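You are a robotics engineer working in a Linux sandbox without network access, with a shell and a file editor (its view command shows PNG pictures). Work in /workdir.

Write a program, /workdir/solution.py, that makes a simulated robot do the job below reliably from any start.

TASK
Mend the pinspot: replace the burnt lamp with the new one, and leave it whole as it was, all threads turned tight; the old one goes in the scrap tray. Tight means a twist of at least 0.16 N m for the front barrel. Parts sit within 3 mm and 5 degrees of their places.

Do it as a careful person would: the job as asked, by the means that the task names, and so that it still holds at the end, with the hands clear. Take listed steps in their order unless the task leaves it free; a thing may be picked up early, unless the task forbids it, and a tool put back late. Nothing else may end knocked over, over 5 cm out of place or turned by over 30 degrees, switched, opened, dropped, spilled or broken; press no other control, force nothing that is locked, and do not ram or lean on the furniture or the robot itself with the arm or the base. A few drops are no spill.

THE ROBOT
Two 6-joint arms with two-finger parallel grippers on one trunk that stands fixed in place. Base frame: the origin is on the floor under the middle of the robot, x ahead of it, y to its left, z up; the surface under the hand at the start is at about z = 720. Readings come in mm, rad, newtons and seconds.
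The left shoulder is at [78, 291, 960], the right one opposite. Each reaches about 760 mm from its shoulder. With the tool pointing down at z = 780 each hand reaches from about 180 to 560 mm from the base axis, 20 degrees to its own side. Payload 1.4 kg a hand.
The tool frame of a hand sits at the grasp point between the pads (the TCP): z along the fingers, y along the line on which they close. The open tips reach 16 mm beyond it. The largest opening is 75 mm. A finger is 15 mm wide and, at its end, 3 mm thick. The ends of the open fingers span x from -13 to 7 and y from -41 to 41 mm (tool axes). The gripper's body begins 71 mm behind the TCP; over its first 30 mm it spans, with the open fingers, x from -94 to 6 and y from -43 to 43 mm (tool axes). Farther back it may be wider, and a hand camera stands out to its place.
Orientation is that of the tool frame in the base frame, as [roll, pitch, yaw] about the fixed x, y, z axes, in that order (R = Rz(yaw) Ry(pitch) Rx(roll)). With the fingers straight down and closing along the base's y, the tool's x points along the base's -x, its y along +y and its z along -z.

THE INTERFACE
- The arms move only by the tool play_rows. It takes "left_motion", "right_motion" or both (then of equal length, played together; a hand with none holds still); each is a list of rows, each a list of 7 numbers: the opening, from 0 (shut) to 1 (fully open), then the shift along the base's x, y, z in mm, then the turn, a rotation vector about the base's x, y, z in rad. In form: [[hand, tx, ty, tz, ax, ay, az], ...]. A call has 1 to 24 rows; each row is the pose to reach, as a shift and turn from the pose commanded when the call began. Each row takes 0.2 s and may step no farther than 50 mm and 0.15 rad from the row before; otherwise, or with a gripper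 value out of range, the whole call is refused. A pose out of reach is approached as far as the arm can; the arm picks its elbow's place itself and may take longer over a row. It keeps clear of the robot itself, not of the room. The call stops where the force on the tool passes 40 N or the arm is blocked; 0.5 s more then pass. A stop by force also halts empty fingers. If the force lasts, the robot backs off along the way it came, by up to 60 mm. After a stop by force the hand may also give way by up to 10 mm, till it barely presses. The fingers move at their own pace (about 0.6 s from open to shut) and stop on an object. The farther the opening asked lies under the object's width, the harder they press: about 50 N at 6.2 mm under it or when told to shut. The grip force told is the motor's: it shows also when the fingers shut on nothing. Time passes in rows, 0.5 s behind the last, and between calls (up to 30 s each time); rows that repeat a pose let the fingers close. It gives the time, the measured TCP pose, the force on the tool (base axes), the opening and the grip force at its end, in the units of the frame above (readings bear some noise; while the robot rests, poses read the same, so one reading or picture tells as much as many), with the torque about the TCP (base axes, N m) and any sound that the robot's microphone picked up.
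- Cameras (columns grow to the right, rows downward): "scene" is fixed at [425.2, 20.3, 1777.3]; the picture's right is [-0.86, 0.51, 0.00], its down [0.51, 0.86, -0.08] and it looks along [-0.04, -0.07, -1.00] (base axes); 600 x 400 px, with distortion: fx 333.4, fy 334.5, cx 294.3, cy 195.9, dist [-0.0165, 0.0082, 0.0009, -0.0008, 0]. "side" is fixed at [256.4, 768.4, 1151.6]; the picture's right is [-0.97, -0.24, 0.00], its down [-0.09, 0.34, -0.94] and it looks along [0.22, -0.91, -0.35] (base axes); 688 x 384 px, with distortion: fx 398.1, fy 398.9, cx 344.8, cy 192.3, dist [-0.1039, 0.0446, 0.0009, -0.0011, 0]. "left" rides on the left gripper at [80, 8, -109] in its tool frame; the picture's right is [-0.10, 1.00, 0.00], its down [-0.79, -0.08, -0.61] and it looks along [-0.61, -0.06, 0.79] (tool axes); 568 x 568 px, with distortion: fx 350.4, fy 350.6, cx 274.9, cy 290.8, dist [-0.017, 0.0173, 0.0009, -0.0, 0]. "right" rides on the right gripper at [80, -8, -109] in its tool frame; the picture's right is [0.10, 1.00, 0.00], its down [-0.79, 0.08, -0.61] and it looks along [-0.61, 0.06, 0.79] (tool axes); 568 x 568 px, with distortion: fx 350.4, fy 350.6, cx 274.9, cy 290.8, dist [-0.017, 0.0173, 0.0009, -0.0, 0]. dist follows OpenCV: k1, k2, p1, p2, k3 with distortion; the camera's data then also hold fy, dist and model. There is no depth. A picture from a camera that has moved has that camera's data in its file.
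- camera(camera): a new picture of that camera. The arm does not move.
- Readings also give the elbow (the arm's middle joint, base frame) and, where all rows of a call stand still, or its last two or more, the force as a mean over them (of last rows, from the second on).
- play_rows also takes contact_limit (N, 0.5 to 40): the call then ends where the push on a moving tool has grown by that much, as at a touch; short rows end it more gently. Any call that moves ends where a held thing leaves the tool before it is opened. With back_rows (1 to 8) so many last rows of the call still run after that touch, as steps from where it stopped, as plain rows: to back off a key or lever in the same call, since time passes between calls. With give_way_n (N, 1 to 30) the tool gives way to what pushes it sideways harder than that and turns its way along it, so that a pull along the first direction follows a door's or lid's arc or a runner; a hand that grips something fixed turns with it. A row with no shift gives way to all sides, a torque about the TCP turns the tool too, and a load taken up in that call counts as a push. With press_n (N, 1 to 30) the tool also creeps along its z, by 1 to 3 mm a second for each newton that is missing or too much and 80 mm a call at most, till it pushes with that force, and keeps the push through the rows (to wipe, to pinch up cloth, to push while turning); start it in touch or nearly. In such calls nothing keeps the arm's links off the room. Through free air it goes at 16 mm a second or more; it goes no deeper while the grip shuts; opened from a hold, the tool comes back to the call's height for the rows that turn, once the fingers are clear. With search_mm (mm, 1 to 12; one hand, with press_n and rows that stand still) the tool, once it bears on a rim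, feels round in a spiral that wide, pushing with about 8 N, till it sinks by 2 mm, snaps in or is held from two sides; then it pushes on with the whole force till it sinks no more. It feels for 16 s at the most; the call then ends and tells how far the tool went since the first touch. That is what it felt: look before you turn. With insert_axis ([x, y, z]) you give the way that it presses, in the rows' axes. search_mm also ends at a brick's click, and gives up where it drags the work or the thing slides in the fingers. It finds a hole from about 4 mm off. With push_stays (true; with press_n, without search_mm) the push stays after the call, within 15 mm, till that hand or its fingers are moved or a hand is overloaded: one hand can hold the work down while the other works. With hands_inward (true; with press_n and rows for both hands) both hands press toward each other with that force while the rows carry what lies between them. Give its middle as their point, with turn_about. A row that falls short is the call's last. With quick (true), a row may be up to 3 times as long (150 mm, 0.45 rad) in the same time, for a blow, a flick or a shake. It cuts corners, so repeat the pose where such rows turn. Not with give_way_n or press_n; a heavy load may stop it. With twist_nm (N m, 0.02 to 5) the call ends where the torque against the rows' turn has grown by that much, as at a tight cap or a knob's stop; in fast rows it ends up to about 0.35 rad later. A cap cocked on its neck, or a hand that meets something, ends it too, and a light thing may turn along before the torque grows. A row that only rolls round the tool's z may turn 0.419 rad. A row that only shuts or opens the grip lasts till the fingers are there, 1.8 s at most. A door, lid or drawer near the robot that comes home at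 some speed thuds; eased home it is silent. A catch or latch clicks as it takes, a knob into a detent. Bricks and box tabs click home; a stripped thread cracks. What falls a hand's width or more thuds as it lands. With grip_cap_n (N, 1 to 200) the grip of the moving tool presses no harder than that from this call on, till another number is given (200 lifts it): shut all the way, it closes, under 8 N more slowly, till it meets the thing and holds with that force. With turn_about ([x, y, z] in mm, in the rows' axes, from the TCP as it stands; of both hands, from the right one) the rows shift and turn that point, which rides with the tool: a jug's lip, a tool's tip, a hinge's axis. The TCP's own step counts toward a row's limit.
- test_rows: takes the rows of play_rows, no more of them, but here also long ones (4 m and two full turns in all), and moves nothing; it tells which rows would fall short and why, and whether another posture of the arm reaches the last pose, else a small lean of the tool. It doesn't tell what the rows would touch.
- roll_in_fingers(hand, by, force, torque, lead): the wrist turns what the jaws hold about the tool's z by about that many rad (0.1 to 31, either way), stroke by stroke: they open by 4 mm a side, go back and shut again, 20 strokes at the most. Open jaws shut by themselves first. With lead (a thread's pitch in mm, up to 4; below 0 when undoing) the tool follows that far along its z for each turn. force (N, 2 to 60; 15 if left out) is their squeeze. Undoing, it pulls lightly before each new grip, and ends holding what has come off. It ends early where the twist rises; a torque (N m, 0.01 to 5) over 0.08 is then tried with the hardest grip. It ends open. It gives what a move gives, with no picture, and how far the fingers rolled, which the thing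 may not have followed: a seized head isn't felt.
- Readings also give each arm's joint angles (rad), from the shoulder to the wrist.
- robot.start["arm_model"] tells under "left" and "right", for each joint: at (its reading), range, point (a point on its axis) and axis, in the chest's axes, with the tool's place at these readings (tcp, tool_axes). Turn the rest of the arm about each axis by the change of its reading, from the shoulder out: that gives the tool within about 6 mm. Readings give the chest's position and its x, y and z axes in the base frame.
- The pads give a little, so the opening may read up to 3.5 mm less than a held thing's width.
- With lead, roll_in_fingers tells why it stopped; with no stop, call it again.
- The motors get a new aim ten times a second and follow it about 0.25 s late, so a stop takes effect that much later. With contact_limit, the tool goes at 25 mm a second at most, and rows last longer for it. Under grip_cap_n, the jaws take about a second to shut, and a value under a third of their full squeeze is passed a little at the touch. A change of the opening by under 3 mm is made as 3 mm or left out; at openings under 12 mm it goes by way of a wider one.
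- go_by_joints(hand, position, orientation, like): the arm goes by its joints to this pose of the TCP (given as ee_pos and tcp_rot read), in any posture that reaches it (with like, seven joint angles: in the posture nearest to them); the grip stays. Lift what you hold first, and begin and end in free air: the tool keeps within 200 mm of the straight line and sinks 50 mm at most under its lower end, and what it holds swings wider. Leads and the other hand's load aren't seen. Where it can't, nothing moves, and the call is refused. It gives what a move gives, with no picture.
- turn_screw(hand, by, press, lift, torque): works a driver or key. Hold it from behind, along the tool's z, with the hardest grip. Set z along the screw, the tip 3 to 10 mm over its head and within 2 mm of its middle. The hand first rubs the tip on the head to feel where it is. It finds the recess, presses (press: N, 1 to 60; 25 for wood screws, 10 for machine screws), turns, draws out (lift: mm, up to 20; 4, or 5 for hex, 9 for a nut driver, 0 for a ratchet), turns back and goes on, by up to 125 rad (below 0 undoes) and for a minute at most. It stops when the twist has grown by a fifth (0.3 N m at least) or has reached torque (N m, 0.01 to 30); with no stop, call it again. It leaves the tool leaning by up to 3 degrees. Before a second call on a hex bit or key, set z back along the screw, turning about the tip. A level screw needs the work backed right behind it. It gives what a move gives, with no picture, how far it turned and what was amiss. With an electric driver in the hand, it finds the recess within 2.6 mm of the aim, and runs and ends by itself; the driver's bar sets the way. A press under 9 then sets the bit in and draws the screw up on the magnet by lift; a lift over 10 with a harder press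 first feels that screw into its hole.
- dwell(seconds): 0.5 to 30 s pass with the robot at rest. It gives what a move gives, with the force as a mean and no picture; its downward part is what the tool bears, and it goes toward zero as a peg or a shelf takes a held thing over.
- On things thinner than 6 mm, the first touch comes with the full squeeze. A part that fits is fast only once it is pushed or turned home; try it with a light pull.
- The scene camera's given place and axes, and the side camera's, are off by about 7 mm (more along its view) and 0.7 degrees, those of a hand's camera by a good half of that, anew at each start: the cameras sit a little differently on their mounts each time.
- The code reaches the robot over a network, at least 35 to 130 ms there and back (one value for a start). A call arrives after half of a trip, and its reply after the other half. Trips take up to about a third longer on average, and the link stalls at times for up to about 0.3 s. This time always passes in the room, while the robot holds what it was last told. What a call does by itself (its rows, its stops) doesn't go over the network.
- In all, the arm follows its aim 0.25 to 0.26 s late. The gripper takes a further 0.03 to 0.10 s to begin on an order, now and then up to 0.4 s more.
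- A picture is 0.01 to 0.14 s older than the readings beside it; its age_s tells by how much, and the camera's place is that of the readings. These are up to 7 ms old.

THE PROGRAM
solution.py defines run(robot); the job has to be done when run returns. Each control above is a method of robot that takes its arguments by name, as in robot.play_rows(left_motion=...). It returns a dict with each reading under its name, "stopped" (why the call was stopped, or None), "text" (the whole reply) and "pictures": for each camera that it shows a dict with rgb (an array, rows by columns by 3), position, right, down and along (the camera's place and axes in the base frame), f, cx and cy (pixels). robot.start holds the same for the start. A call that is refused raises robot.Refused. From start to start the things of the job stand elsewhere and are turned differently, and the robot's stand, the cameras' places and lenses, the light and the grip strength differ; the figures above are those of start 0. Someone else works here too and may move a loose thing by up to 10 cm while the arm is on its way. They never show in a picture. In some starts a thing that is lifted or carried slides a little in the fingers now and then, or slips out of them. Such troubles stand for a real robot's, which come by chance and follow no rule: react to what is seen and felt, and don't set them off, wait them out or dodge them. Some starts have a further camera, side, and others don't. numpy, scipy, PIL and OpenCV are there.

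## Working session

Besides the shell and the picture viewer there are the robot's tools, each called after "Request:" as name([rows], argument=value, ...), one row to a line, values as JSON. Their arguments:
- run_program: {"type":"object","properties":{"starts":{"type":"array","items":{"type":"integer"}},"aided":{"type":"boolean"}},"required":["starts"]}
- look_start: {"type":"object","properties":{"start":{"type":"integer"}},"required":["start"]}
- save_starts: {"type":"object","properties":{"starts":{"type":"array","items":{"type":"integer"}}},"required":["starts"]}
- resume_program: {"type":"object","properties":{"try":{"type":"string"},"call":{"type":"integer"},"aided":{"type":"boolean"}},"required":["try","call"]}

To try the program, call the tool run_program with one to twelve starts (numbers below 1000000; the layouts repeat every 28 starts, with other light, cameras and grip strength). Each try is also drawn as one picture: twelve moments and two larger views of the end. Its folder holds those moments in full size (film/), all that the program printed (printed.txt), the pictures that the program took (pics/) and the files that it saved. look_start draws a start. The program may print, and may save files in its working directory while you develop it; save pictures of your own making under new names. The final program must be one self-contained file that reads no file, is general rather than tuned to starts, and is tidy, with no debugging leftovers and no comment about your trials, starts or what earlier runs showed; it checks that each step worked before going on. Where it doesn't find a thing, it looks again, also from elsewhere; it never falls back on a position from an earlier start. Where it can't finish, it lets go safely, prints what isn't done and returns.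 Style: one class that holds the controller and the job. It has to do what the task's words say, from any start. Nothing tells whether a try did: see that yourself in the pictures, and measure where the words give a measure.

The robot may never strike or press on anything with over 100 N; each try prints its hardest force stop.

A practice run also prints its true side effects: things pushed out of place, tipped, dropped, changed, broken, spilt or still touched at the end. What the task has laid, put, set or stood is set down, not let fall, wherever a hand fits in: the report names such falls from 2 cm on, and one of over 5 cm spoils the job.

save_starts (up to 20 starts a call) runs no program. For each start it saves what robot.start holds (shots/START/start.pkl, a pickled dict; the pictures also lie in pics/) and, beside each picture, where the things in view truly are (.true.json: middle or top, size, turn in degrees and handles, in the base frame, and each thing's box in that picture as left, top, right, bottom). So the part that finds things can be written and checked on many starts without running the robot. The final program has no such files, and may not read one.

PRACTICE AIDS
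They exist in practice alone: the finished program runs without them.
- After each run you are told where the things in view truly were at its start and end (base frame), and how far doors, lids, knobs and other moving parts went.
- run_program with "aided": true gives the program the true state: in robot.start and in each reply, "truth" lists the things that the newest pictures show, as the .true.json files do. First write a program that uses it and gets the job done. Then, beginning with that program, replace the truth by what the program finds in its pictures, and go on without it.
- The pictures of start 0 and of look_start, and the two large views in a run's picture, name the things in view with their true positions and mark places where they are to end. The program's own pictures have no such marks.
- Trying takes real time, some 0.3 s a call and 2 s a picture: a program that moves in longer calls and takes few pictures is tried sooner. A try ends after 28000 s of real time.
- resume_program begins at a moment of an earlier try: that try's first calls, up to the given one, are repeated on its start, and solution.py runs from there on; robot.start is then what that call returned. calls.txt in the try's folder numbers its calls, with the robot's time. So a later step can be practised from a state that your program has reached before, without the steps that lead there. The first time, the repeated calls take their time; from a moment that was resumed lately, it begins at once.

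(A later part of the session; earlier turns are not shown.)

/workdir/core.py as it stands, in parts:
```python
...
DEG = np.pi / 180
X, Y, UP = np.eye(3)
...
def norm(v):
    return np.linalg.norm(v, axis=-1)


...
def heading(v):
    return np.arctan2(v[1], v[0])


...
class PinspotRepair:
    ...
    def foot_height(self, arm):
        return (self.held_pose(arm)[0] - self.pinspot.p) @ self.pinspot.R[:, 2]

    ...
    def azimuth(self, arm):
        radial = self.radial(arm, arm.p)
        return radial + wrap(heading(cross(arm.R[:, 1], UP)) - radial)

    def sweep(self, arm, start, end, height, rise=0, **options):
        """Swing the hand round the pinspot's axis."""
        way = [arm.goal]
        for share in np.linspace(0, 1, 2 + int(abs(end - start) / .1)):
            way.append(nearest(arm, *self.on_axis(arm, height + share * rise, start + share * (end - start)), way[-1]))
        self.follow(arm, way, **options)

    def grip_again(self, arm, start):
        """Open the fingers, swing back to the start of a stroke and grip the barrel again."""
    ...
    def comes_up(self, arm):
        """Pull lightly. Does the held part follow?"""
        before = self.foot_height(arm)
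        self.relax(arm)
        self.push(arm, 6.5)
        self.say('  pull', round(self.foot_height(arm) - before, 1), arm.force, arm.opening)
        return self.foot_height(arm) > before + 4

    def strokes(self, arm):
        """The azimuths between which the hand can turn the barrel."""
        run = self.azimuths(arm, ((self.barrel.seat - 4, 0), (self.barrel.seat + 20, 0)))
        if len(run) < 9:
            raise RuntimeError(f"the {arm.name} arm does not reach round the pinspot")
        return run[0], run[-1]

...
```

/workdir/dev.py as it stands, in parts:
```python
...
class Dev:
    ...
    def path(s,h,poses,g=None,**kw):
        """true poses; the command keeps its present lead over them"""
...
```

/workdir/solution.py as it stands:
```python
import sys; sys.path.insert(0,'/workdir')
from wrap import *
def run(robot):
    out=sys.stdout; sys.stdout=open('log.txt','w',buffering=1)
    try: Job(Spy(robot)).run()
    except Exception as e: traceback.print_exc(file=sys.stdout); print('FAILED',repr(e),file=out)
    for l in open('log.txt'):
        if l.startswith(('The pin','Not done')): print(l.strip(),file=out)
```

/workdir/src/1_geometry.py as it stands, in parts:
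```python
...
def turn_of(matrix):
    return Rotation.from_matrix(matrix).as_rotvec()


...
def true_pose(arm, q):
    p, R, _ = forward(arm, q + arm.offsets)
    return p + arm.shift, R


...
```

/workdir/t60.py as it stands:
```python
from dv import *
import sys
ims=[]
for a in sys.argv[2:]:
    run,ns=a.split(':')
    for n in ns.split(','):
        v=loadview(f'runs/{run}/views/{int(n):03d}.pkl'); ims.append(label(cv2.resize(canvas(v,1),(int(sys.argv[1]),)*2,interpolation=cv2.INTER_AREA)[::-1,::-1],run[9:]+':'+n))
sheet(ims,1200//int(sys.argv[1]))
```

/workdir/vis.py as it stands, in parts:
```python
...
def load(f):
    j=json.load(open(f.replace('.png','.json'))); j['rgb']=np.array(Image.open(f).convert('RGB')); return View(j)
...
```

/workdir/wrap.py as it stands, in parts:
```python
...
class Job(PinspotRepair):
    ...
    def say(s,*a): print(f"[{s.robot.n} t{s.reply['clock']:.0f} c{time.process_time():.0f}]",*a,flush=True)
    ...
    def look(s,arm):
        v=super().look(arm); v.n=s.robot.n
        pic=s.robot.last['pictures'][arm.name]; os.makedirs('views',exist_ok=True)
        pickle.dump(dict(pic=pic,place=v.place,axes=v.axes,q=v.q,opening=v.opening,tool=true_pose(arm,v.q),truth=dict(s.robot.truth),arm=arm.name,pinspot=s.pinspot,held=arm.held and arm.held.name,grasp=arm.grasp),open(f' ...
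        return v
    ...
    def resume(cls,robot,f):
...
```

```bash
cd /workdir && cp fallback_061.py solution.py; sed -n 1,75p runs/068_start80/log.txt | cut -c1-190; echo ......; grep -n 'BEFORE' -B22 -A60 runs/068_start89/log.txt | grep -v tighten | cut -c1-190
```

```text
[33 t58 c8] left ready [ 0.1 -0.1 -0.1  1.7  0.3 -2.7] [400.   79.6 720. ]
[33 t58 c8] state ['burnt lamp', 'tube with the lens', 'front barrel'] held [None, None] scrapped False tight False
[35 t62 c9]   loose new lamp (array([406.6, 363.1, 732.4]), array([0.3, 0.9, 0.3]), 0.76, np.float64(1.5))
[37 t67 c10]   loose new lamp (array([403.8, 364.8, 732.2]), array([0.3, 0.9, 0.3]), 0.8, np.float64(1.51))
[37 t67 c10] state ['burnt lamp', 'tube with the lens', 'front barrel'] held [None, None] scrapped False tight False
[68 t124 c17] right ready [ 0.9 -0.2  0.6  1.8  2.6  1.9] [400.   79.6 720. ]
[68 t124 c17] state ['burnt lamp', 'tube with the lens', 'front barrel'] held [None, None] scrapped False tight False
[75 t137 c17]   at grip [-0.8 -0.6 -1.4]
[80 t145 c18]   restroke (array([ 0.1, -2.1,  0.9]), 0.88, 120)
[89 t164 c18]   restroke (array([-0.3,  0.7,  0.7]), 0.66, 92)
[98 t182 c18]   restroke (array([ 0.9, -0.7, -1.1]), 0.74, 106)
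[107 t202 c18]   restroke (array([-0.1, -0. , -0. ]), 0.73, 106)
[115 t219 c19]   restroke (array([ 0.3, -0.2,  0.1]), 0.71, 101)
[124 t238 c19]   restroke (array([ 0.1,  0.2, -0. ]), 0.69, 100)
[129 t251 c19]   pull 1.3 [ 0.  -0.2 -6. ] 55.6
[134 t261 c19]   restroke (array([-0.2,  0.2, -0.3]), 0.7, 99)
[139 t274 c19]   pull 1.7 [-2.5 -2.5 -6.2] 53.8
[144 t284 c19]   restroke (array([ 0.3, -0.3,  0.1]), 0.7, 101)
[150 t298 c19]   pull 1.4 [ 3.   1.  -4.6] 55.1
[155 t309 c20]   restroke (array([-0.3, -0.2,  0.1]), 0.69, 98)
[161 t323 c20]   pull 12.4 [-1.5 -2.  -2.8] 55.6
[163 t328 c20] 
Setback: the right arm was stopped in row 8 (right hand): the held thing left the tool; the commanded pose is now the measured one.
[166 t333 c20]   pull 30.0 [ 2.   1.3 -0.3] 0.0
[169 t337 c20] 
Setback: the front barrel slipped out of the fingers.
[172 t341 c20]   fell back? 0.74 92 6.8 0.94
[172 t341 c20] state ['burnt lamp', 'tube with the lens', 'front barrel'] held [None, None] scrapped False tight False
[177 t351 c21]   at grip [-0.3 -0.9 -0.8]
[182 t358 c21]   restroke (array([-1.3, -0.5,  0.6]), 0.68, 98)
      186 TRUTH amber filter lens [400.0, 78.0, 848.0] -> [385.0, 50.0, 850.0] tilt 2
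      186 TRUTH pinspot body [399.0, 78.0, 758.0] -> [383.0, 47.0, 760.0] tilt 2
[191 t379 c21]   restroke None
[193 t386 c21] 
Setback: the fingers did not close on the front barrel.
[198 t398 c22]   fell back? 0.7 78 6.7 0.95
[198 t398 c22] state ['burnt lamp', 'tube with the lens', 'front barrel'] held [None, None] scrapped False tight False
[208 t414 c22]   at grip [-0.3 -0.3  0.1]
[213 t421 c23]   restroke (array([-0. , -1. ,  0.6]), 0.68, 98)
[222 t440 c23]   restroke (array([-0.4,  0.1,  0. ]), 0.71, 97)
[231 t459 c23]   restroke (array([-0.1, -0.1, -0. ]), 0.73, 105)
[239 t477 c23]   restroke (array([ 0. ,  0.1, -0.1]), 0.7, 100)
[247 t494 c24]   restroke (array([ 0. , -0.1,  0.3]), 0.73, 99)
[255 t512 c24]   restroke (array([-0. , -0.3, -0.4]), 0.75, 103)
[260 t524 c24]   pull 8.6 [ 1.   0.1 -3.1] 53.8
[263 t530 c25]   grasp 0.77 [24.6 -0.  51.4] [-22.2   0.2 -52.8] 
[263 t530 c25]   lifted 36.1
[263 t530 c25] state ['burnt lamp', 'tube with the lens'] held [None, 'front barrel'] scrapped False tight False
[266 t538 c25]   grasp 0.79 [24.7 -0.1 51.3] [-22.5   0.4 -52.7] 
[268 t543 c26]   at spot [ 0.1 -0.2 -2.1]
[272 t548 c26]   loose front barrel (array([308.6, -95.3, 765. ]), array([0., 0., 1.]), 0.87, np.float64(1.55))
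[272 t548 c26] state ['burnt lamp', 'tube with the lens'] held [None, None] scrapped False tight False
[277 t558 c26]   at grip [ 0.6  0.3 -1.2]
[281 t565 c26]   grasp 0.87 [10.   0.3 25. ] [-24.9   0.1 -51.6] 
[281 t565 c26]   lifted 21.9
[281 t565 c26] state ['burnt lamp'] held [None, 'tube with the lens'] scrapped False tight False
[284 t575 c28]   grasp 0.85 [ 9.9  0.3 25.1] [-24.9   0.1 -51.6] 
[286 t581 c28]   at spot [ 0.8  1.2 -4.3]
[290 t586 c28]   loose tube with the lens (array([ 457. , -353.3,  751.5]), array([ 0., -0.,  1.]), 0.77, np.float64(1.68))
[290 t586 c28] state ['burnt lamp'] held [None, None] scrapped False tight False
[295 t597 c28]   at grip [-0.6  0.1  0.7]
[305 t617 c29]   hold [-32, 34, 13] -60 45 [ 2.1 -1.9  2.5] [-1.1  0.8  3.1]
[305 t617 c29] 
Setback: the left hand does not bear on the pinspot's plate.
     308 heard pop
[321 t650 c29]   at grip [ 0.3  0.2 -0.2]
[330 t670 c30]   hold [-32, 34, 13] -60 45 [ 2.3 -1.8  2.4] [-1.2  0.3  2.7]
[330 t670 c30] 
Setback: the left hand does not bear on the pinspot's plate.
[346 t702 c30]   at grip [0.4 0.5 0.9]
[357 t723 c31]   hold [-32, 34, 13] -60 45 [ 4.2 -4.   2.5] [0.2 0.4 2.1]
[357 t723 c31] 
Setback: the left hand does not bear on the pinspot's plate.
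[375 t758 c32]   at grip [-0.5 -0.4 -2.8]
[386 t780 c32]   hold [-32, 34, 13] -60 45 [ 4.6 -2.9  2.1] [-0.8 -0.6  2.5]
......
111-[324 t678 c39]   below 0.67 -0.4
112-[324 t678 c39]   line up [ -3.3   4.9 172.7] pin 0.82 90 [508.   28.4 720.2] [0.  0.1]
113-[326 t681 c39]   grasp 0.8 [39.2  0.4 45. ] [-35.5  -0.1 -45. ] 
114-[326 t681 c39]   below 0.75 -0.0
115-[326 t681 c39]   line up [  1.2  -0.1 159.6] pin 0.82 90 [507.3  28.8 720.1] [0.  0.1]
116-[329 t687 c39]     lower 12.6 lag 4.7 drift [1.3 0.1] [ 2.1  0.7 -1.4]
117-[330 t689 c39]     lower 8.3 lag 5.4 drift [ 0.1 -0.1] [ 1.   0.9 -1.5]
118-[331 t690 c39]     lower 5.1 lag 7.2 drift [0.2 0.2] [ 0.6  1.2 -1.2]
119-[332 t692 c39]     lower 3.3 lag 10.4 drift [1.1 0.1] [0.  0.1 0.3]
120-[333 t693 c39]     lower 1.7 lag 9.8 drift [ 0.6 -0.3] [ 1.2  0.7 -1.2]
121-[334 t694 c39]     lower -1.3 lag 11.9 drift [0.4 0.2] [-0.5 -0.2 -0.1]
122-[335 t696 c39]     lower -7.2 lag 11.0 drift [-0.3 -0.1] [ 0.3  1.1 -1.5]
123-[336 t698 c39]     lower -11.0 lag 12.1 drift [ 0.3 -0. ] [-0.2 -0.5 -1. ]
124-[337 t699 c39]     lower -16.3 lag 11.8 drift [0.7 0.3] [-0.3  0.2 -0.1]
125-[338 t701 c39]     lower -25.5 lag 8.7 drift [-1.2  0.2] [-1.9 -1.3 -1.6]
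126-[339 t703 c39]     lower -33.8 lag 10.4 drift [-0.1  0.3] [-2.5 -1.5 -1.9]
127-[340 t705 c39]     lower -40.8 lag 13.4 drift [-0.1  0. ] [ 0.1 -0.1 -0.4]
128-[341 t706 c39]     lower -52.1 lag 12.1 drift [-0.2  0.1] [ 0.2  0.8 -0.1]
129-[342 t708 c39]     lower -61.0 lag 13.2 drift [0.1 0.3] [-0.1  0.  -0.7]
130-[343 t710 c39]     lower -67.3 lag 12.9 drift [-0.1 -0.1] [0.  0.8 0.2]
131-[344 t711 c39]     lower -67.5 lag 18.8 drift [0.1 0.3] [-0.9 -0.7  2.8]
132-[347 t717 c39] state ['new lamp', 'tube with the lens', 'front barrel'] held [None, None] scrapped True tight False
133:[348 t717 c39] BEFORE [507.0, 30.0, 836.0] -43.0 -90.0
134-[357 t732 c39]   at grip [ 0.1 -0.8 -2. ]
135-[362 t739 c40]   restroke (array([0.4, 0.8, 2.2]), 0.63, 85)
136-[365 t750 c40]   stroke [-5.8 -2.4  4.3] [22.  8.  3.] 53.9 None
137-[370 t760 c40]   restroke None
138-      374 TRUTH lens tube [506.0, 30.0, 817.0] -> [516.0, 28.0, 820.0] tilt 2
139-      374 TRUTH amber filter lens [506.0, 30.0, 848.0] -> [516.0, 29.0, 850.0] tilt 2
140-      374 TRUTH new lamp [505.0, 30.0, 804.0] -> [515.0, 27.0, 806.0] tilt 2
141-      374 TRUTH pinspot body [505.0, 30.0, 758.0] -> [515.0, 26.0, 760.0] tilt 2
142-[374 t772 c40]   stroke [ 1.1  0.9 -6.8] [57.  4.  2.] 55.8 None
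143-[379 t782 c40]   restroke None
144-[382 t793 c40]   stroke [1.7 0.6 1.2] [-7. 20.  4.] 53.9 None
145-[387 t802 c41]   restroke None
146-[390 t808 c41]   stroke [-6.5 -3.2  0.2] [-2. 53.  3.] 55.0 stopped in row 5 (right hand): the torque grew by the amount asked; the commanded pose is now the measured one
175-[424 t866 c41]   restroke None
176-[428 t876 c41]   stroke [ 2.4 -0.8 -4.5] [51.  1. 15.] 54.1 None
177-[433 t887 c41]   restroke None
178-[436 t898 c42]   stroke [-1.7 -2.5  1.5] [-9.  7.  5.] 54.1 None
179-[441 t907 c42]   restroke None
180-      445 TRUTH lens tube [515.0, 25.0, 817.0] -> [539.0, 22.0, 821.0] tilt 3
181-      445 TRUTH amber filter lens [515.0, 25.0, 848.0] -> [539.0, 24.0, 851.0] tilt 3
182-      445 TRUTH new lamp [515.0, 24.0, 804.0] -> [540.0, 22.0, 807.0] tilt 3
183-      445 TRUTH pinspot body [515.0, 24.0, 758.0] -> [540.0, 20.0, 762.0] tilt 3
184-[445 t918 c42]   stroke [ 6.   2.6 -4.3] [42. 44. -4.] 49.1 None
185-[450 t928 c42]   restroke None
186-[454 t941 c42]   stroke [13.7  2.4 -1.4] [-22.  19.   3.] 53.8 None
187-      455 TRUTH amber filter lens [524.0, 12.0, 853.0] -> [516.0, 8.0, 856.0] tilt 11
188-      456 TRUTH lens tube [520.0, 11.0, 826.0] -> [539.0, 18.0, 817.0] tilt 0
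189-      456 TRUTH amber filter lens [516.0, 8.0, 856.0] -> [539.0, 18.0, 848.0] tilt 0
190-      456 TRUTH new lamp [523.0, 11.0, 812.0] -> [538.0, 18.0, 804.0] tilt 0
191-      456 TRUTH pinspot body [531.0, 14.0, 767.0] -> [538.0, 18.0, 758.0] tilt 0
192-[459 t952 c42]   restroke None
193-      462 TRUTH lens tube [536.0, 16.0, 819.0] -> [513.0, 20.0, 819.0] tilt 2
```

```bash
cd /workdir && python3 - <<'E'
import pickle,glob,numpy as np
np.set_printoptions(precision=1,suppress=True)
for run,lo,hi in (('068_start80',150,215),('068_start89',345,400)):
    print(run)
    for f in sorted(glob.glob(f'/workdir/runs/{run}/views/*.pkl')):
        d=pickle.load(open(f,'rb')); n=int(f[-7:-4])
        b=d['truth'].get('front barrel'); p=d['truth'].get('pinspot body')
        R=d['tool'][1]; g=d['grasp']
        if lo<n<hi: print(n,b['centre'],b['yaw'],b['tilt'],'|',p['centre'],p['yaw'],p['tilt'],'| pin',d['pinspot'].p,'tool',d['tool'][0],'lean',round(np.degrees(np.arccos(-R[2,2]))),'az',round(np.degrees(np.arctan2(R[1,2],R[0,2]))),'grasp',g.p,np.degrees(g.R[:,2]))
E
sed -n 172,194p runs/068_start80/calls.txt | tr '\n' ';'; echo; sed -n 348,376p runs/068_start89/calls.txt | tr '\n' ';'; python3 t60.py 400 068_start80:172,182,191 068_start89:348,362,370
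```

```text
068_start80
155 [405.0, 80.0, 832.0] -138.0 0 | [405.0, 80.0, 758.0] -90.0 0 | pin [400.2  78.7 720.3] tool [401.8  78.3 842.2] lean 25 az -15 grasp [24.7  0.  53. ] [-24.5  -0.  -51.8]
169 [405.0, 80.0, 832.0] -36.0 0 | [405.0, 80.0, 758.0] -90.0 0 | pin [399.9  78.6 720.4] tool [399.   78.3 962.3] lean 26 az 83 grasp [24.7  0.  53. ] [-24.5  -0.  -51.8]
172 [405.0, 80.0, 832.0] -36.0 0 | [405.0, 80.0, 758.0] -90.0 0 | pin [399.9  78.6 720.4] tool [346.   32.5 886.5] lean 24 az 49 grasp [24.7  0.  53. ] [-24.5  -0.  -51.8]
174 [405.0, 80.0, 832.0] -36.0 0 | [405.0, 80.0, 758.0] -90.0 0 | pin [399.7  80.8 720. ] tool [381.1  64.5 900.4] lean 26 az 48 grasp [24.7  0.  53. ] [-24.5  -0.  -51.8]
182 [405.0, 80.0, 832.0] -36.0 0 | [405.0, 80.0, 758.0] -90.0 0 | pin [401.   79.3 719.8] tool [402.3  79.9 840. ] lean 25 az -17 grasp [24.2 -0.  52.8] [-24.5   0.  -51.8]
191 [382.0, 46.0, 832.0] -33.0 0 | [382.0, 46.0, 758.0] -56.0 0 | pin [399.8  78.9 720.4] tool [433.5  66.8 851.9] lean 30 az -19 grasp [24.2 -0.  52.8] [-24.5   0.  -51.8]
198 [382.0, 46.0, 832.0] 102.0 0 | [382.0, 46.0, 758.0] -56.0 0 | pin [399.8  78.9 720.4] tool [342.5  33.2 890.9] lean 24 az 48 grasp [24.2 -0.  52.8] [-24.5   0.  -51.8]
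200 [382.0, 46.0, 832.0] 102.0 0 | [382.0, 46.0, 758.0] -56.0 0 | pin [377.1  45.8 720. ] tool [360.1  28.3 902.5] lean 27 az 48 grasp [24.2 -0.  52.8] [-24.5   0.  -51.8]
213 [382.0, 47.0, 832.0] 102.0 0 | [382.0, 46.0, 758.0] -56.0 0 | pin [376.9  46.  719.2] tool [378.8  47.  841.4] lean 25 az -16 grasp [25.6 -0.  53.4] [-24.6   0.  -51.7]
068_start89
348 [507.0, 30.0, 836.0] -43.0 1 | [505.0, 30.0, 758.0] -90.0 0 | pin [507.3  28.8 720.1] tool [497.1  20.1 913.6] lean 42 az 37 grasp [39.2  0.4 45. ] [-35.5  -0.1 -45. ]
350 [507.0, 30.0, 836.0] -43.0 1 | [505.0, 30.0, 758.0] -90.0 0 | pin [507.3  28.8 720.1] tool [477.7   5.7 895.2] lean 40 az 37 grasp [39.2  0.4 45. ] [-35.5  -0.1 -45. ]
362 [508.0, 29.0, 836.0] -43.0 1 | [505.0, 30.0, 758.0] -90.0 0 | pin [506.8  28.3 718.3] tool [510.9  26.7 840.6] lean 39 az 90 grasp [33.6  0.  45.3] [-35.8  -0.  -44.8]
370 [505.0, 30.0, 832.0] -151.0 0 | [505.0, 30.0, 758.0] -90.0 0 | pin [507.2  29.1 720.4] tool [501.6  27.2 818. ] lean 37 az 96 grasp [33.6  0.  45.3] [-35.8  -0.  -44.8]
379 [516.0, 24.0, 831.0] 108.0 0 | [516.0, 24.0, 758.0] -82.0 0 | pin [507.2  29.1 720.4] tool [510.8  25.1 836.2] lean 38 az 89 grasp [33.6  0.  45.3] [-35.8  -0.  -44.8]
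387 [516.0, 24.0, 830.0] 2.0 0 | [516.0, 24.0, 758.0] -82.0 0 | pin [507.2  29.1 720.4] tool [496.2  23.9 813.7] lean 36 az 99 grasp [33.6  0.  45.3] [-35.8  -0.  -44.8]
172 341.3 s camera;173 344.2 s play_rows;174 344.3 s camera;175 346.8 s play_rows;176 347.9 s play_rows;177 350.7 s play_rows;178 352.6 s play_rows;179 353.7 s play_rows;180 354.7 s play_rows;181 358.3 s play_rows;182 358.3 s camera;183 359.8 s play_rows;184 361.6 s play_rows;185 364.8 s play_rows;186 368.3 s play_rows;187 370.7 s play_rows;188 371.6 s play_rows;189 375.1 s play_rows;190 378.8 s play_rows;191 378.9 s camera;192 381.8 s play_rows;193 386.1 s play_rows;194 388.3 s play_rows;
348 717.0 s camera;349 719.3 s play_rows;350 719.4 s camera;351 721.9 s play_rows;352 723.2 s play_rows;353 724.4 s play_rows;354 726.0 s play_rows;355 728.8 s play_rows;356 730.4 s play_rows;357 731.7 s play_rows;358 733.5 s play_rows;359 734.6 s play_rows;360 735.8 s play_rows;361 739.2 s play_rows;362 739.2 s camera;363 741.1 s play_rows;364 742.7 s play_rows;365 750.3 s play_rows;366 751.9 s play_rows;367 752.9 s play_rows;368 756.1 s play_rows;369 759.7 s play_rows;370 759.8 s camera;371 762.2 s play_rows;372 763.8 s play_rows;373 767.2 s play_rows;374 772.2 s play_rows;375 773.6 s play_rows;376 774.6 s play_rows;
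```

View /workdir/v/a.png

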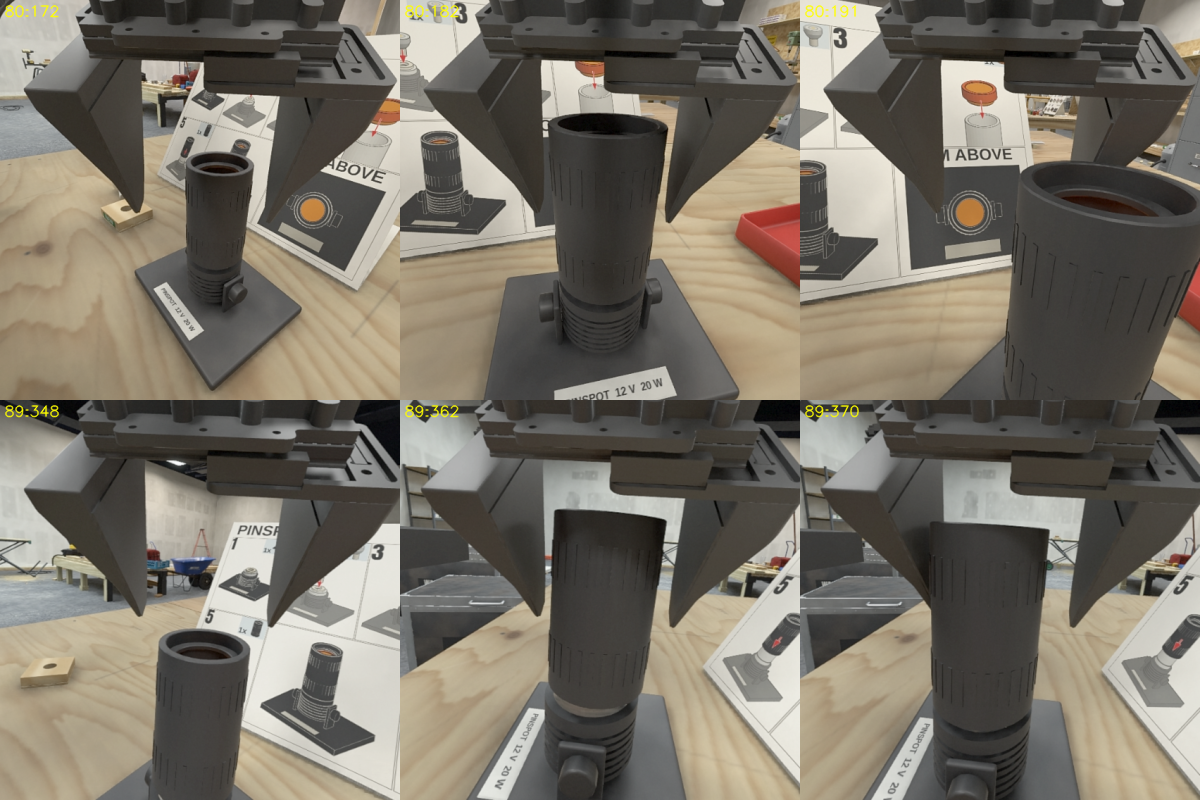

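```bash
cd /workdir && cat > t73.py <<'E'
import pickle,glob,re,sys,numpy as np
from core import *
np.set_printoptions(precision=2,suppress=True,linewidth=200)
for r in sorted(sum([glob.glob(f'runs/{k}_*') for k in sys.argv[1:]],[])):
    out={}
    for l in open(r+'/log.txt'):
        m=re.match(r'\[(\d+) .*restroke (\S+)',l)
        if m:
            d=pickle.load(open(f'{r}/views/{int(m.group(1)):03d}.pkl','rb'))
            p,R=d['tool']; g=d['grasp']; pin=d['pinspot']
            miss=p+R@g.p-pin.p-UP*62
            ph='on' if 'burnt lamp' in d['truth'] and int(m.group(1))>270 else 'off'
            out.setdefault(ph,[]).append((norm((p-pin.p)[:2]),(p-pin.p)[2]-122,np.degrees(np.arccos(-R[2,2])),np.degrees(heading(R[:,2])),m.group(2)=='None',*d['q']))
    s=f'{r[-7:]} {pin.p[:2].round()}'
    for ph,a in out.items():
        a=np.array(a); s+=f' | {ph} xy {a[:,0].max():4.1f} z {a[:,1].min():5.1f} lean {np.median(a[:,2]):.0f} az {np.median(a[:,3]):.0f} none {a[:,4].sum():.0f}'
    print(s,np.median(a[:,5:],0))
E
python3 t73.py 056 060 068; python3 -c "
import pickle
s=pickle.load(open('shots/4/start.pkl','rb')); print(s['arm_model']['right']['range'])"
```

```text
start43 [516.  -2.] | off xy  5.3 z  -9.8 lean 31 az -23 none 0 | on xy  6.6 z -10.2 lean 31 az 92 none 0 [ 0.5   1.09  0.75  0.98  1.06 -1.05]
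start44 [431. -27.] | off xy  3.2 z  -1.5 lean 25 az -28 none 0 | on xy  4.0 z  -4.2 lean 25 az 100 none 0 [ 0.56  0.82  1.23  0.89  1.15 -1.21]
start45 [506.  24.] | off xy  2.6 z  -3.2 lean 32 az -18 none 0 | on xy  3.6 z  -2.5 lean 32 az 95 none 0 [ 0.57  1.07  0.76  1.    1.09 -1.1 ]
start46 [506.  29.] | off xy  5.2 z   0.8 lean 32 az -18 none 0 | on xy  5.4 z  -2.9 lean 32 az 91 none 0 [ 0.56  1.07  0.77  0.99  1.09 -0.9 ]
start47 [ 495. -127.] | off xy  3.1 z   0.0 lean 25 az -43 none 0 | on xy  3.7 z  -2.7 lean 26 az 86 none 0 [ 0.33  0.86  1.16  0.98  1.18 -1.12]
start48 [459.  77.] | off xy  3.9 z  -3.9 lean 32 az -16 none 0 | on xy  3.2 z  -3.2 lean 32 az 102 none 0 [ 0.65  1.09  0.74  1.05  1.   -1.1 ]
start49 [495.  20.] | off xy  2.1 z  -3.2 lean 32 az -18 none 0 | on xy  4.0 z  -7.2 lean 32 az 90 none 0 [ 0.55  1.15  0.64  1.06  1.09 -1.02]
start50 [451.  26.] | off xy  2.8 z  -1.5 lean 25 az -24 none 0 | on xy  4.1 z  -3.0 lean 25 az 104 none 0 [ 0.67  0.9   1.05  0.9   1.17 -1.09]
start51 [520.  32.] | off xy  2.6 z   0.5 lean 40 az -19 none 0 | on xy  5.4 z  -4.4 lean 38 az 95 none 0 [ 0.52  1.14  0.67  1.06  0.98 -1.06]
start52 [396.  75.] | off xy  2.7 z  -2.9 lean 25 az -16 none 0 | on xy  5.1 z  -4.4 lean 25 az 111 none 0 [ 0.78  0.95  0.96  1.    1.13 -1.18]
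start53 [407. 124.] | off xy  2.5 z  -3.4 lean 32 az -9 none 0 | on xy  4.2 z  -2.1 lean 33 az 110 none 0 [ 0.83  1.1   0.69  1.03  1.07 -1.04]
start54 [439.  25.] | off xy  3.2 z  -4.1 lean 25 az -23 none 0 | on xy  4.7 z  -3.6 lean 25 az 105 none 0 [ 0.63  0.96  0.96  1.03  1.14 -1.12]
start55 [486.  17.] | off xy  3.5 z  -2.7 lean 32 az -18 none 0 | on xy  2.7 z  -4.9 lean 32 az 91 none 0 [ 0.54  1.11  0.72  1.03  1.02 -1.07]
start56 [417.  18.] | off xy  3.8 z  -3.7 lean 25 az -22 none 0 | on xy  4.2 z  -4.5 lean 25 az 105 none 1 [ 0.69  0.81  1.25  0.94  1.16 -1.22]
start57 [457. -20.] | off xy  2.7 z  -2.8 lean 25 az -29 none 0 | on xy  3.0 z  -0.2 lean 25 az 99 none 0 [ 0.57  0.82  1.22  0.91  1.17 -1.2 ]
start58 [448. -22.] | off xy  3.0 z  -0.3 lean 25 az -29 none 0 | on xy  3.8 z  -2.8 lean 25 az 100 none 0 [ 0.55  0.8   1.25  0.92  1.11 -1.15]
start59 [447. -24.] | off xy  1.4 z  -2.4 lean 25 az -29 none 0 | on xy  4.4 z  -0.1 lean 26 az 100 none 0 [ 0.55  0.84  1.18  0.97  1.13 -1.12]
start60 [355.  29.] | off xy  3.2 z  -2.2 lean 25 az -16 none 0 | on xy  4.3 z  -2.6 lean 25 az 112 none 0 [ 0.75  0.69  1.46  0.88  1.15 -1.2 ]
start61 [508.  29.] | off xy  3.7 z  -0.7 lean 39 az -18 none 2 | on xy  8.2 z  -2.6 lean 39 az 91 none 0 [ 0.51  1.13  0.68  1.04  0.95 -1.  ]
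start62 [503. -67.] | off xy  3.8 z  -0.9 lean 25 az -36 none 0 | on xy  3.1 z  -2.4 lean 25 az 92 none 0 [ 0.39  0.91  1.07  1.01  1.12 -1.16]
start63 [519.  18.] | off xy  3.7 z  -0.9 lean 33 az -19 none 0 | on xy  1.7 z  -8.7 lean 31 az 89 none 0 [ 0.55  1.09  0.76  1.    1.08 -0.9 ]
start64 [438.  30.] | off xy  2.9 z  -6.0 lean 25 az -23 none 0 | on xy  3.4 z  -1.0 lean 25 az 105 none 0 [ 0.66  0.98  0.92  1.08  1.2  -1.15]
start65 [348.  12.] | off xy  3.2 z  -2.1 lean 25 az -17 none 0 | on xy  3.5 z  -2.9 lean 25 az 111 none 0 [ 0.74  0.65  1.52  0.86  1.14 -1.17]
start66 [407.  23.] | off xy  2.8 z  -2.9 lean 25 az -21 none 0 | on xy  3.2 z  -2.4 lean 26 az 107 none 0 [ 0.69  0.83  1.21  0.97  1.17 -1.15]
start79 [521.  31.] | off xy  2.1 z  -6.1 lean 39 az -18 none 0 | on xy  6.1 z -10.7 lean 32 az 85 none 0 [ 0.55  1.16  0.64  1.05  1.14 -0.88]
start80 [377.  45.] | off xy 35.9 z  -1.9 lean 25 az -16 none 1 [0.88 0.94 0.98 1.   1.93 1.12]
start81 [405. 125.] | off xy  3.4 z  -3.1 lean 32 az -8 none 0 | on xy  4.3 z  -1.0 lean 32 az 110 none 0 [ 0.82  1.04  0.82  0.96  1.08 -1.04]
start82 [435.  22.] | off xy  2.9 z  -1.0 lean 25 az -24 none 0 | on xy  2.6 z  -3.9 lean 25 az 104 none 0 [ 0.64  0.94  0.99  1.01  1.13 -1.12]
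start83 [487.  17.] | off xy  2.2 z  -4.5 lean 32 az -18 none 1 | on xy  4.0 z  -0.8 lean 32 az 86 none 3 [ 0.54  1.07  0.79  0.95  1.04 -0.96]
start84 [420.  19.] | off xy  3.5 z  -5.3 lean 25 az -22 none 0 | on xy  4.6 z  -3.2 lean 25 az 106 none 0 [ 0.69  0.82  1.23  0.96  1.15 -1.22]
start85 [456. -22.] | off xy  3.0 z  -1.2 lean 25 az -29 none 0 | on xy  4.0 z  -6.1 lean 25 az 99 none 0 [ 0.56  0.81  1.25  0.88  1.16 -1.21]
start86 [449. -22.] | off xy  3.4 z  -0.2 lean 25 az -29 none 0 | on xy  5.3 z  -1.6 lean 25 az 99 none 0 [ 0.55  0.8   1.25  0.92  1.11 -1.14]
start87 [450. -21.] | off xy  4.3 z  -2.4 lean 25 az -29 none 0 | on xy  4.2 z  -1.4 lean 25 az 99 none 0 [ 0.54  0.83  1.2   0.95  1.14 -1.13]
start88 [355.  27.] | off xy  2.1 z  -5.0 lean 25 az -16 none 0 | on xy  2.6 z  -4.7 lean 25 az 112 none 0 [ 0.76  0.71  1.43  0.89  1.15 -1.19]
start89 [507.  29.] | off xy  4.0 z  -2.7 lean 40 az -18 none 5 | on xy 24.3 z -32.2 lean 37 az 92 none 12 [ 0.5   1.23  0.52  1.14  0.96 -1.02]
start90 [501. -69.] | off xy  2.4 z  -1.5 lean 25 az -36 none 0 | on xy  3.6 z  -3.6 lean 25 az 92 none 0 [ 0.41  0.93  1.03  1.03  1.13 -1.16]
[[-2.58309, 3.01942], [-1.53589, 2.05949], [0.0, 0.0], [0.03491, 3.05433], [-1.53589, 1.53589], [0.03491, 3.10669], [-2.05949, 2.05949]]
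```

```bash
cd /workdir && cat > solution.py <<'E'
import sys; sys.path.insert(0,'/workdir')
from wrap import *
class J(Job):
    def probe(s,arm,tag):
        f,t,az=arm.force.copy(),arm.torque.copy(),s.azimuth(arm)/DEG
        v=s.look(arm)
        b=s.robot.truth['front barrel']; p=s.robot.truth['pinspot body']
        s.say(tag,'az',round(az,1),'F',f,'T',t*100,'| barrel',b['centre'],b['yaw'],b['tilt'],'| body',p['centre'],p['yaw'])
    def unscrew(s,arm):
        start,end=s.strokes(arm)
        s.grip_again(arm,start)
        s.probe(arm,'gripped')
        height=s.foot_height(arm)+2
        for step in range(12):
            s.sweep(arm,start+step*3*DEG,start+(step+1)*3*DEG,height,hold=3)
            s.probe(arm,f'step{step}')
        s.comes_up(arm); s.probe(arm,'pulled')
        raise SystemExit
def run(robot):
    out=sys.stdout; sys.stdout=open('log.txt','w',buffering=1)
    try:
        s=J.resume(robot,'068_start80/state_172.pkl')
        s.run()
    except SystemExit: pass
    except Exception as e: traceback.print_exc(file=sys.stdout); print('FAILED',repr(e),file=out)
E
```

```text
(no output)
```

Request:
resume_program(try="runs/068_start80", call=172, aided=true)

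```text
start 80: the program ran to its end; ended at 386 s after 40 calls; force stops 0; side effects: ps barrel is still touched; picture: runs/069_start80/film.png
truly, at the start (base frame, mm): amber filter lens middle [405.0, 80.0, 848.0], turned -90.0 degrees; new lamp middle [411.0, 362.0, 733.0], turned -139.0 degrees; front barrel middle [405.0, 80.0, 826.0], turned -90.0 degrees; scrap tray top [453.0, -183.0, 724.0], turned -83.0 degrees; lamp block middle [387.0, 281.0, 729.0], turned -83.0 degrees; pinspot body middle [405.0, 80.0, 758.0], turned -90.0 degrees; scrap tray middle [453.0, -183.0, 736.0], turned -83.0 degrees; pinspot leaflet middle [617.0, 201.0, 853.0], turned -85.0 degrees
truly, at the end (base frame, mm): amber filter lens middle [406.0, 82.0, 848.0], turned -92.0 degrees; new lamp middle [411.0, 362.0, 733.0], turned -139.0 degrees; front barrel middle [407.0, 82.0, 839.0], turned -33.0 degrees; scrap tray top [453.0, -183.0, 724.0], turned -83.0 degrees; pinspot body middle [405.0, 80.0, 758.0], turned -90.0 degrees; pinspot leaflet middle [617.0, 201.0, 853.0], turned -85.0 degrees; lamp block middle [387.0, 281.0, 729.0], turned -83.0 degrees; scrap tray middle [453.0, -183.0, 736.0], turned -83.0 degrees
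```

```bash
cd /workdir && cut -c1-200 runs/069_start80/log.txt
```

```text
[177 t351 c1]   at grip [-0.1 -0.7 -0.2]
[182 t358 c2]   restroke (array([-1.2, -0.6,  0.7]), 0.67, 97)
[185 t362 c2] gripped az -17.2 F [-1.7 -1.2  0.5] T [ 25. -10.   3.] | barrel [405.0, 80.0, 832.0] -35.0 0 | body [405.0, 80.0, 758.0] -90.0
[187 t363 c2] step0 az -14.9 F [1.5 2.8 0.9] T [-24.   7. -21.] | barrel [405.0, 80.0, 832.0] -33.0 0 | body [405.0, 80.0, 758.0] -90.0
[189 t365 c2] step1 az -14.4 F [1.4 3.4 0.3] T [-26.   3. -71.] | barrel [405.0, 80.0, 832.0] -33.0 0 | body [405.0, 80.0, 758.0] -90.0
[191 t367 c2] step2 az -12.3 F [-0.8  2.   0. ] T [-35.  12. -84.] | barrel [405.0, 80.0, 832.0] -33.0 0 | body [405.0, 80.0, 758.0] -90.0
[193 t368 c2] step3 az -9.3 F [0.5 3.9 0.8] T [-34.   8. -74.] | barrel [405.0, 80.0, 832.0] -33.0 0 | body [405.0, 80.0, 758.0] -90.0
[195 t370 c2] step4 az -5.7 F [2.3 3.5 1.5] T [-10.  12. -57.] | barrel [405.0, 80.0, 832.0] -33.0 0 | body [405.0, 80.0, 758.0] -90.0
[197 t372 c2] step5 az -1.3 F [6.7 7.2 0.6] T [ -1.   3. -22.] | barrel [405.0, 80.0, 832.0] -33.0 0 | body [405.0, 80.0, 758.0] -90.0
[199 t374 c2] step6 az 1.9 F [ 0.2 -0.5 -1.1] T [  2.  -3. -21.] | barrel [405.0, 80.0, 832.0] -33.0 0 | body [405.0, 80.0, 758.0] -90.0
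[201 t375 c2] step7 az 4.8 F [ 2.5  2.5 -0.2] T [-11.  -2. -24.] | barrel [405.0, 80.0, 832.0] -33.0 0 | body [405.0, 80.0, 758.0] -90.0
[203 t377 c2] step8 az 7.0 F [1.5 0.3 0.3] T [-14.   3. -38.] | barrel [405.0, 80.0, 832.0] -33.0 0 | body [405.0, 80.0, 758.0] -90.0
[205 t378 c3] step9 az 9.8 F [ 3.2  3.5 -0.5] T [-23.  -1. -46.] | barrel [405.0, 80.0, 832.0] -33.0 0 | body [405.0, 80.0, 758.0] -90.0
[207 t380 c3] step10 az 12.6 F [ 1.1  1.4 -0.1] T [  3. -10. -38.] | barrel [405.0, 80.0, 832.0] -33.0 0 | body [405.0, 80.0, 758.0] -90.0
[209 t382 c3] step11 az 15.2 F [ 3.1  3.8 -0.5] T [-16.  -1. -43.] | barrel [405.0, 80.0, 832.0] -33.0 0 | body [405.0, 80.0, 758.0] -90.0
[211 t386 c3]   pull 8.5 [-0.6 -0.4 -3.5] 53.5
[212 t386 c3] pulled az 14.7 F [-0.6 -0.4 -3.5] T [7. 1. 6.] | barrel [407.0, 82.0, 839.0] -33.0 0 | body [405.0, 80.0, 758.0] -90.0
```

```bash
cd /workdir && grep -h ' pull ' runs/056_*/log.txt runs/060_*/log.txt runs/068_*/log.txt | awk '{print $5}' | sort -n | tr '\n' ' '; cat > solution.py <<'E'
import sys; sys.path.insert(0,'/workdir')
from wrap import *
np.set_printoptions(precision=2)
class J(Job):
    def play(s,arm,postures,hold=2,**o):
        t=s.reply['clock']
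        super().play(arm,postures,hold,**o)
        g=true_pose(arm,postures[-1])
        s.say('rows',len(postures),'dt',round(s.reply['clock']-t,1),'miss',(arm.p-g[0]).round(1),'rot',(turn_of(arm.R@g[1].T)/DEG).round(1),'q',arm.q,'goal',postures[-1],'minq2',round(min(q[2] for q in postures),2),'maxq3',round(max(q[3] for q in postures),2),s.reply['text'].split('\n')[0][:150])
        if s.robot.n>384: raise SystemExit
def run(robot):
    out=sys.stdout; sys.stdout=open('log.txt','w',buffering=1)
    try:
        s=J.resume(robot,'068_start89/state_347.pkl')
        print(s.right.offsets/DEG,s.right.shift)
        s.run()
    except SystemExit: pass
    except Exception as e: traceback.print_exc(file=sys.stdout); print('FAILED',repr(e),file=out)
E
```

```text
0.2 0.5 0.5 0.6 0.7 0.7 0.7 0.7 0.7 0.7 0.7 0.7 0.8 0.8 0.8 0.8 0.8 0.8 0.8 0.8 0.9 0.9 0.9 0.9 0.9 1.0 1.0 1.0 1.0 1.0 1.0 1.0 1.1 1.1 1.1 1.1 1.1 1.1 1.1 1.1 1.1 1.1 1.2 1.2 1.2 1.2 1.2 1.2 1.2 1.2 1.2 1.2 1.2 1.2 1.2 1.2 1.2 1.2 1.2 1.3 1.3 1.3 1.3 1.3 1.3 1.3 1.3 1.3 1.3 1.3 1.3 1.3 1.4 1.4 1.4 1.4 1.4 1.4 1.4 1.4 1.4 1.4 1.4 1.4 1.4 1.4 1.4 1.5 1.5 1.5 1.5 1.5 1.5 1.5 1.6 1.6 1.6 1.7 1.7 1.7 1.8 1.8 1.8 1.8 1.9 2.0 2.1 2.2 5.8 7.7 8.0 8.1 8.4 8.4 8.6 9.0 9.1 9.1 9.4 9.4 9.9 9.9 10.0 10.3 10.3 10.4 10.6 10.8 11.6 11.7 11.7 11.8 11.9 12.0 12.3 12.4 12.5 12.7 13.0 13.4 13.9 14.6 14.9 15.0 15.3 16.4 17.9 23.0 29.7 30.0 40.7 70.6 
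```

Request:
resume_program(try="runs/068_start89", call=347, aided=true)

```text
start 89: the program ran to its end; ended at 801 s after 38 calls; force stops 0; side effects: ps barrel is still touched; picture: runs/070_start89/film.png
truly, at the start (base frame, mm): amber filter lens middle [505.0, 30.0, 848.0], turned -90.0 degrees; new lamp middle [447.0, 225.0, 733.0], turned 120.0 degrees; front barrel middle [505.0, 30.0, 826.0], turned -90.0 degrees; scrap tray top [445.0, -190.0, 724.0], turned -113.0 degrees; scrap tray middle [445.0, -190.0, 736.0], turned -113.0 degrees; pinspot body middle [505.0, 30.0, 758.0], turned -90.0 degrees; lamp block middle [516.0, 350.0, 729.0], turned -121.0 degrees
truly, at the end (base frame, mm): amber filter lens middle [505.0, 30.0, 848.0], turned -95.0 degrees; new lamp middle [505.0, 30.0, 804.0], turned 149.0 degrees; front barrel middle [505.0, 30.0, 830.0], turned -117.0 degrees; burnt lamp middle [447.0, -177.0, 738.0], turned 161.0 degrees; scrap tray top [446.0, -190.0, 724.0], turned -113.0 degrees; pinspot body middle [505.0, 30.0, 758.0], turned -90.0 degrees; pinspot leaflet middle [748.0, -15.0, 853.0], turned -82.0 degrees; scrap tray middle [446.0, -190.0, 736.0], turned -113.0 degrees; lamp block middle [516.0, 350.0, 729.0], turned -121.0 degrees
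```

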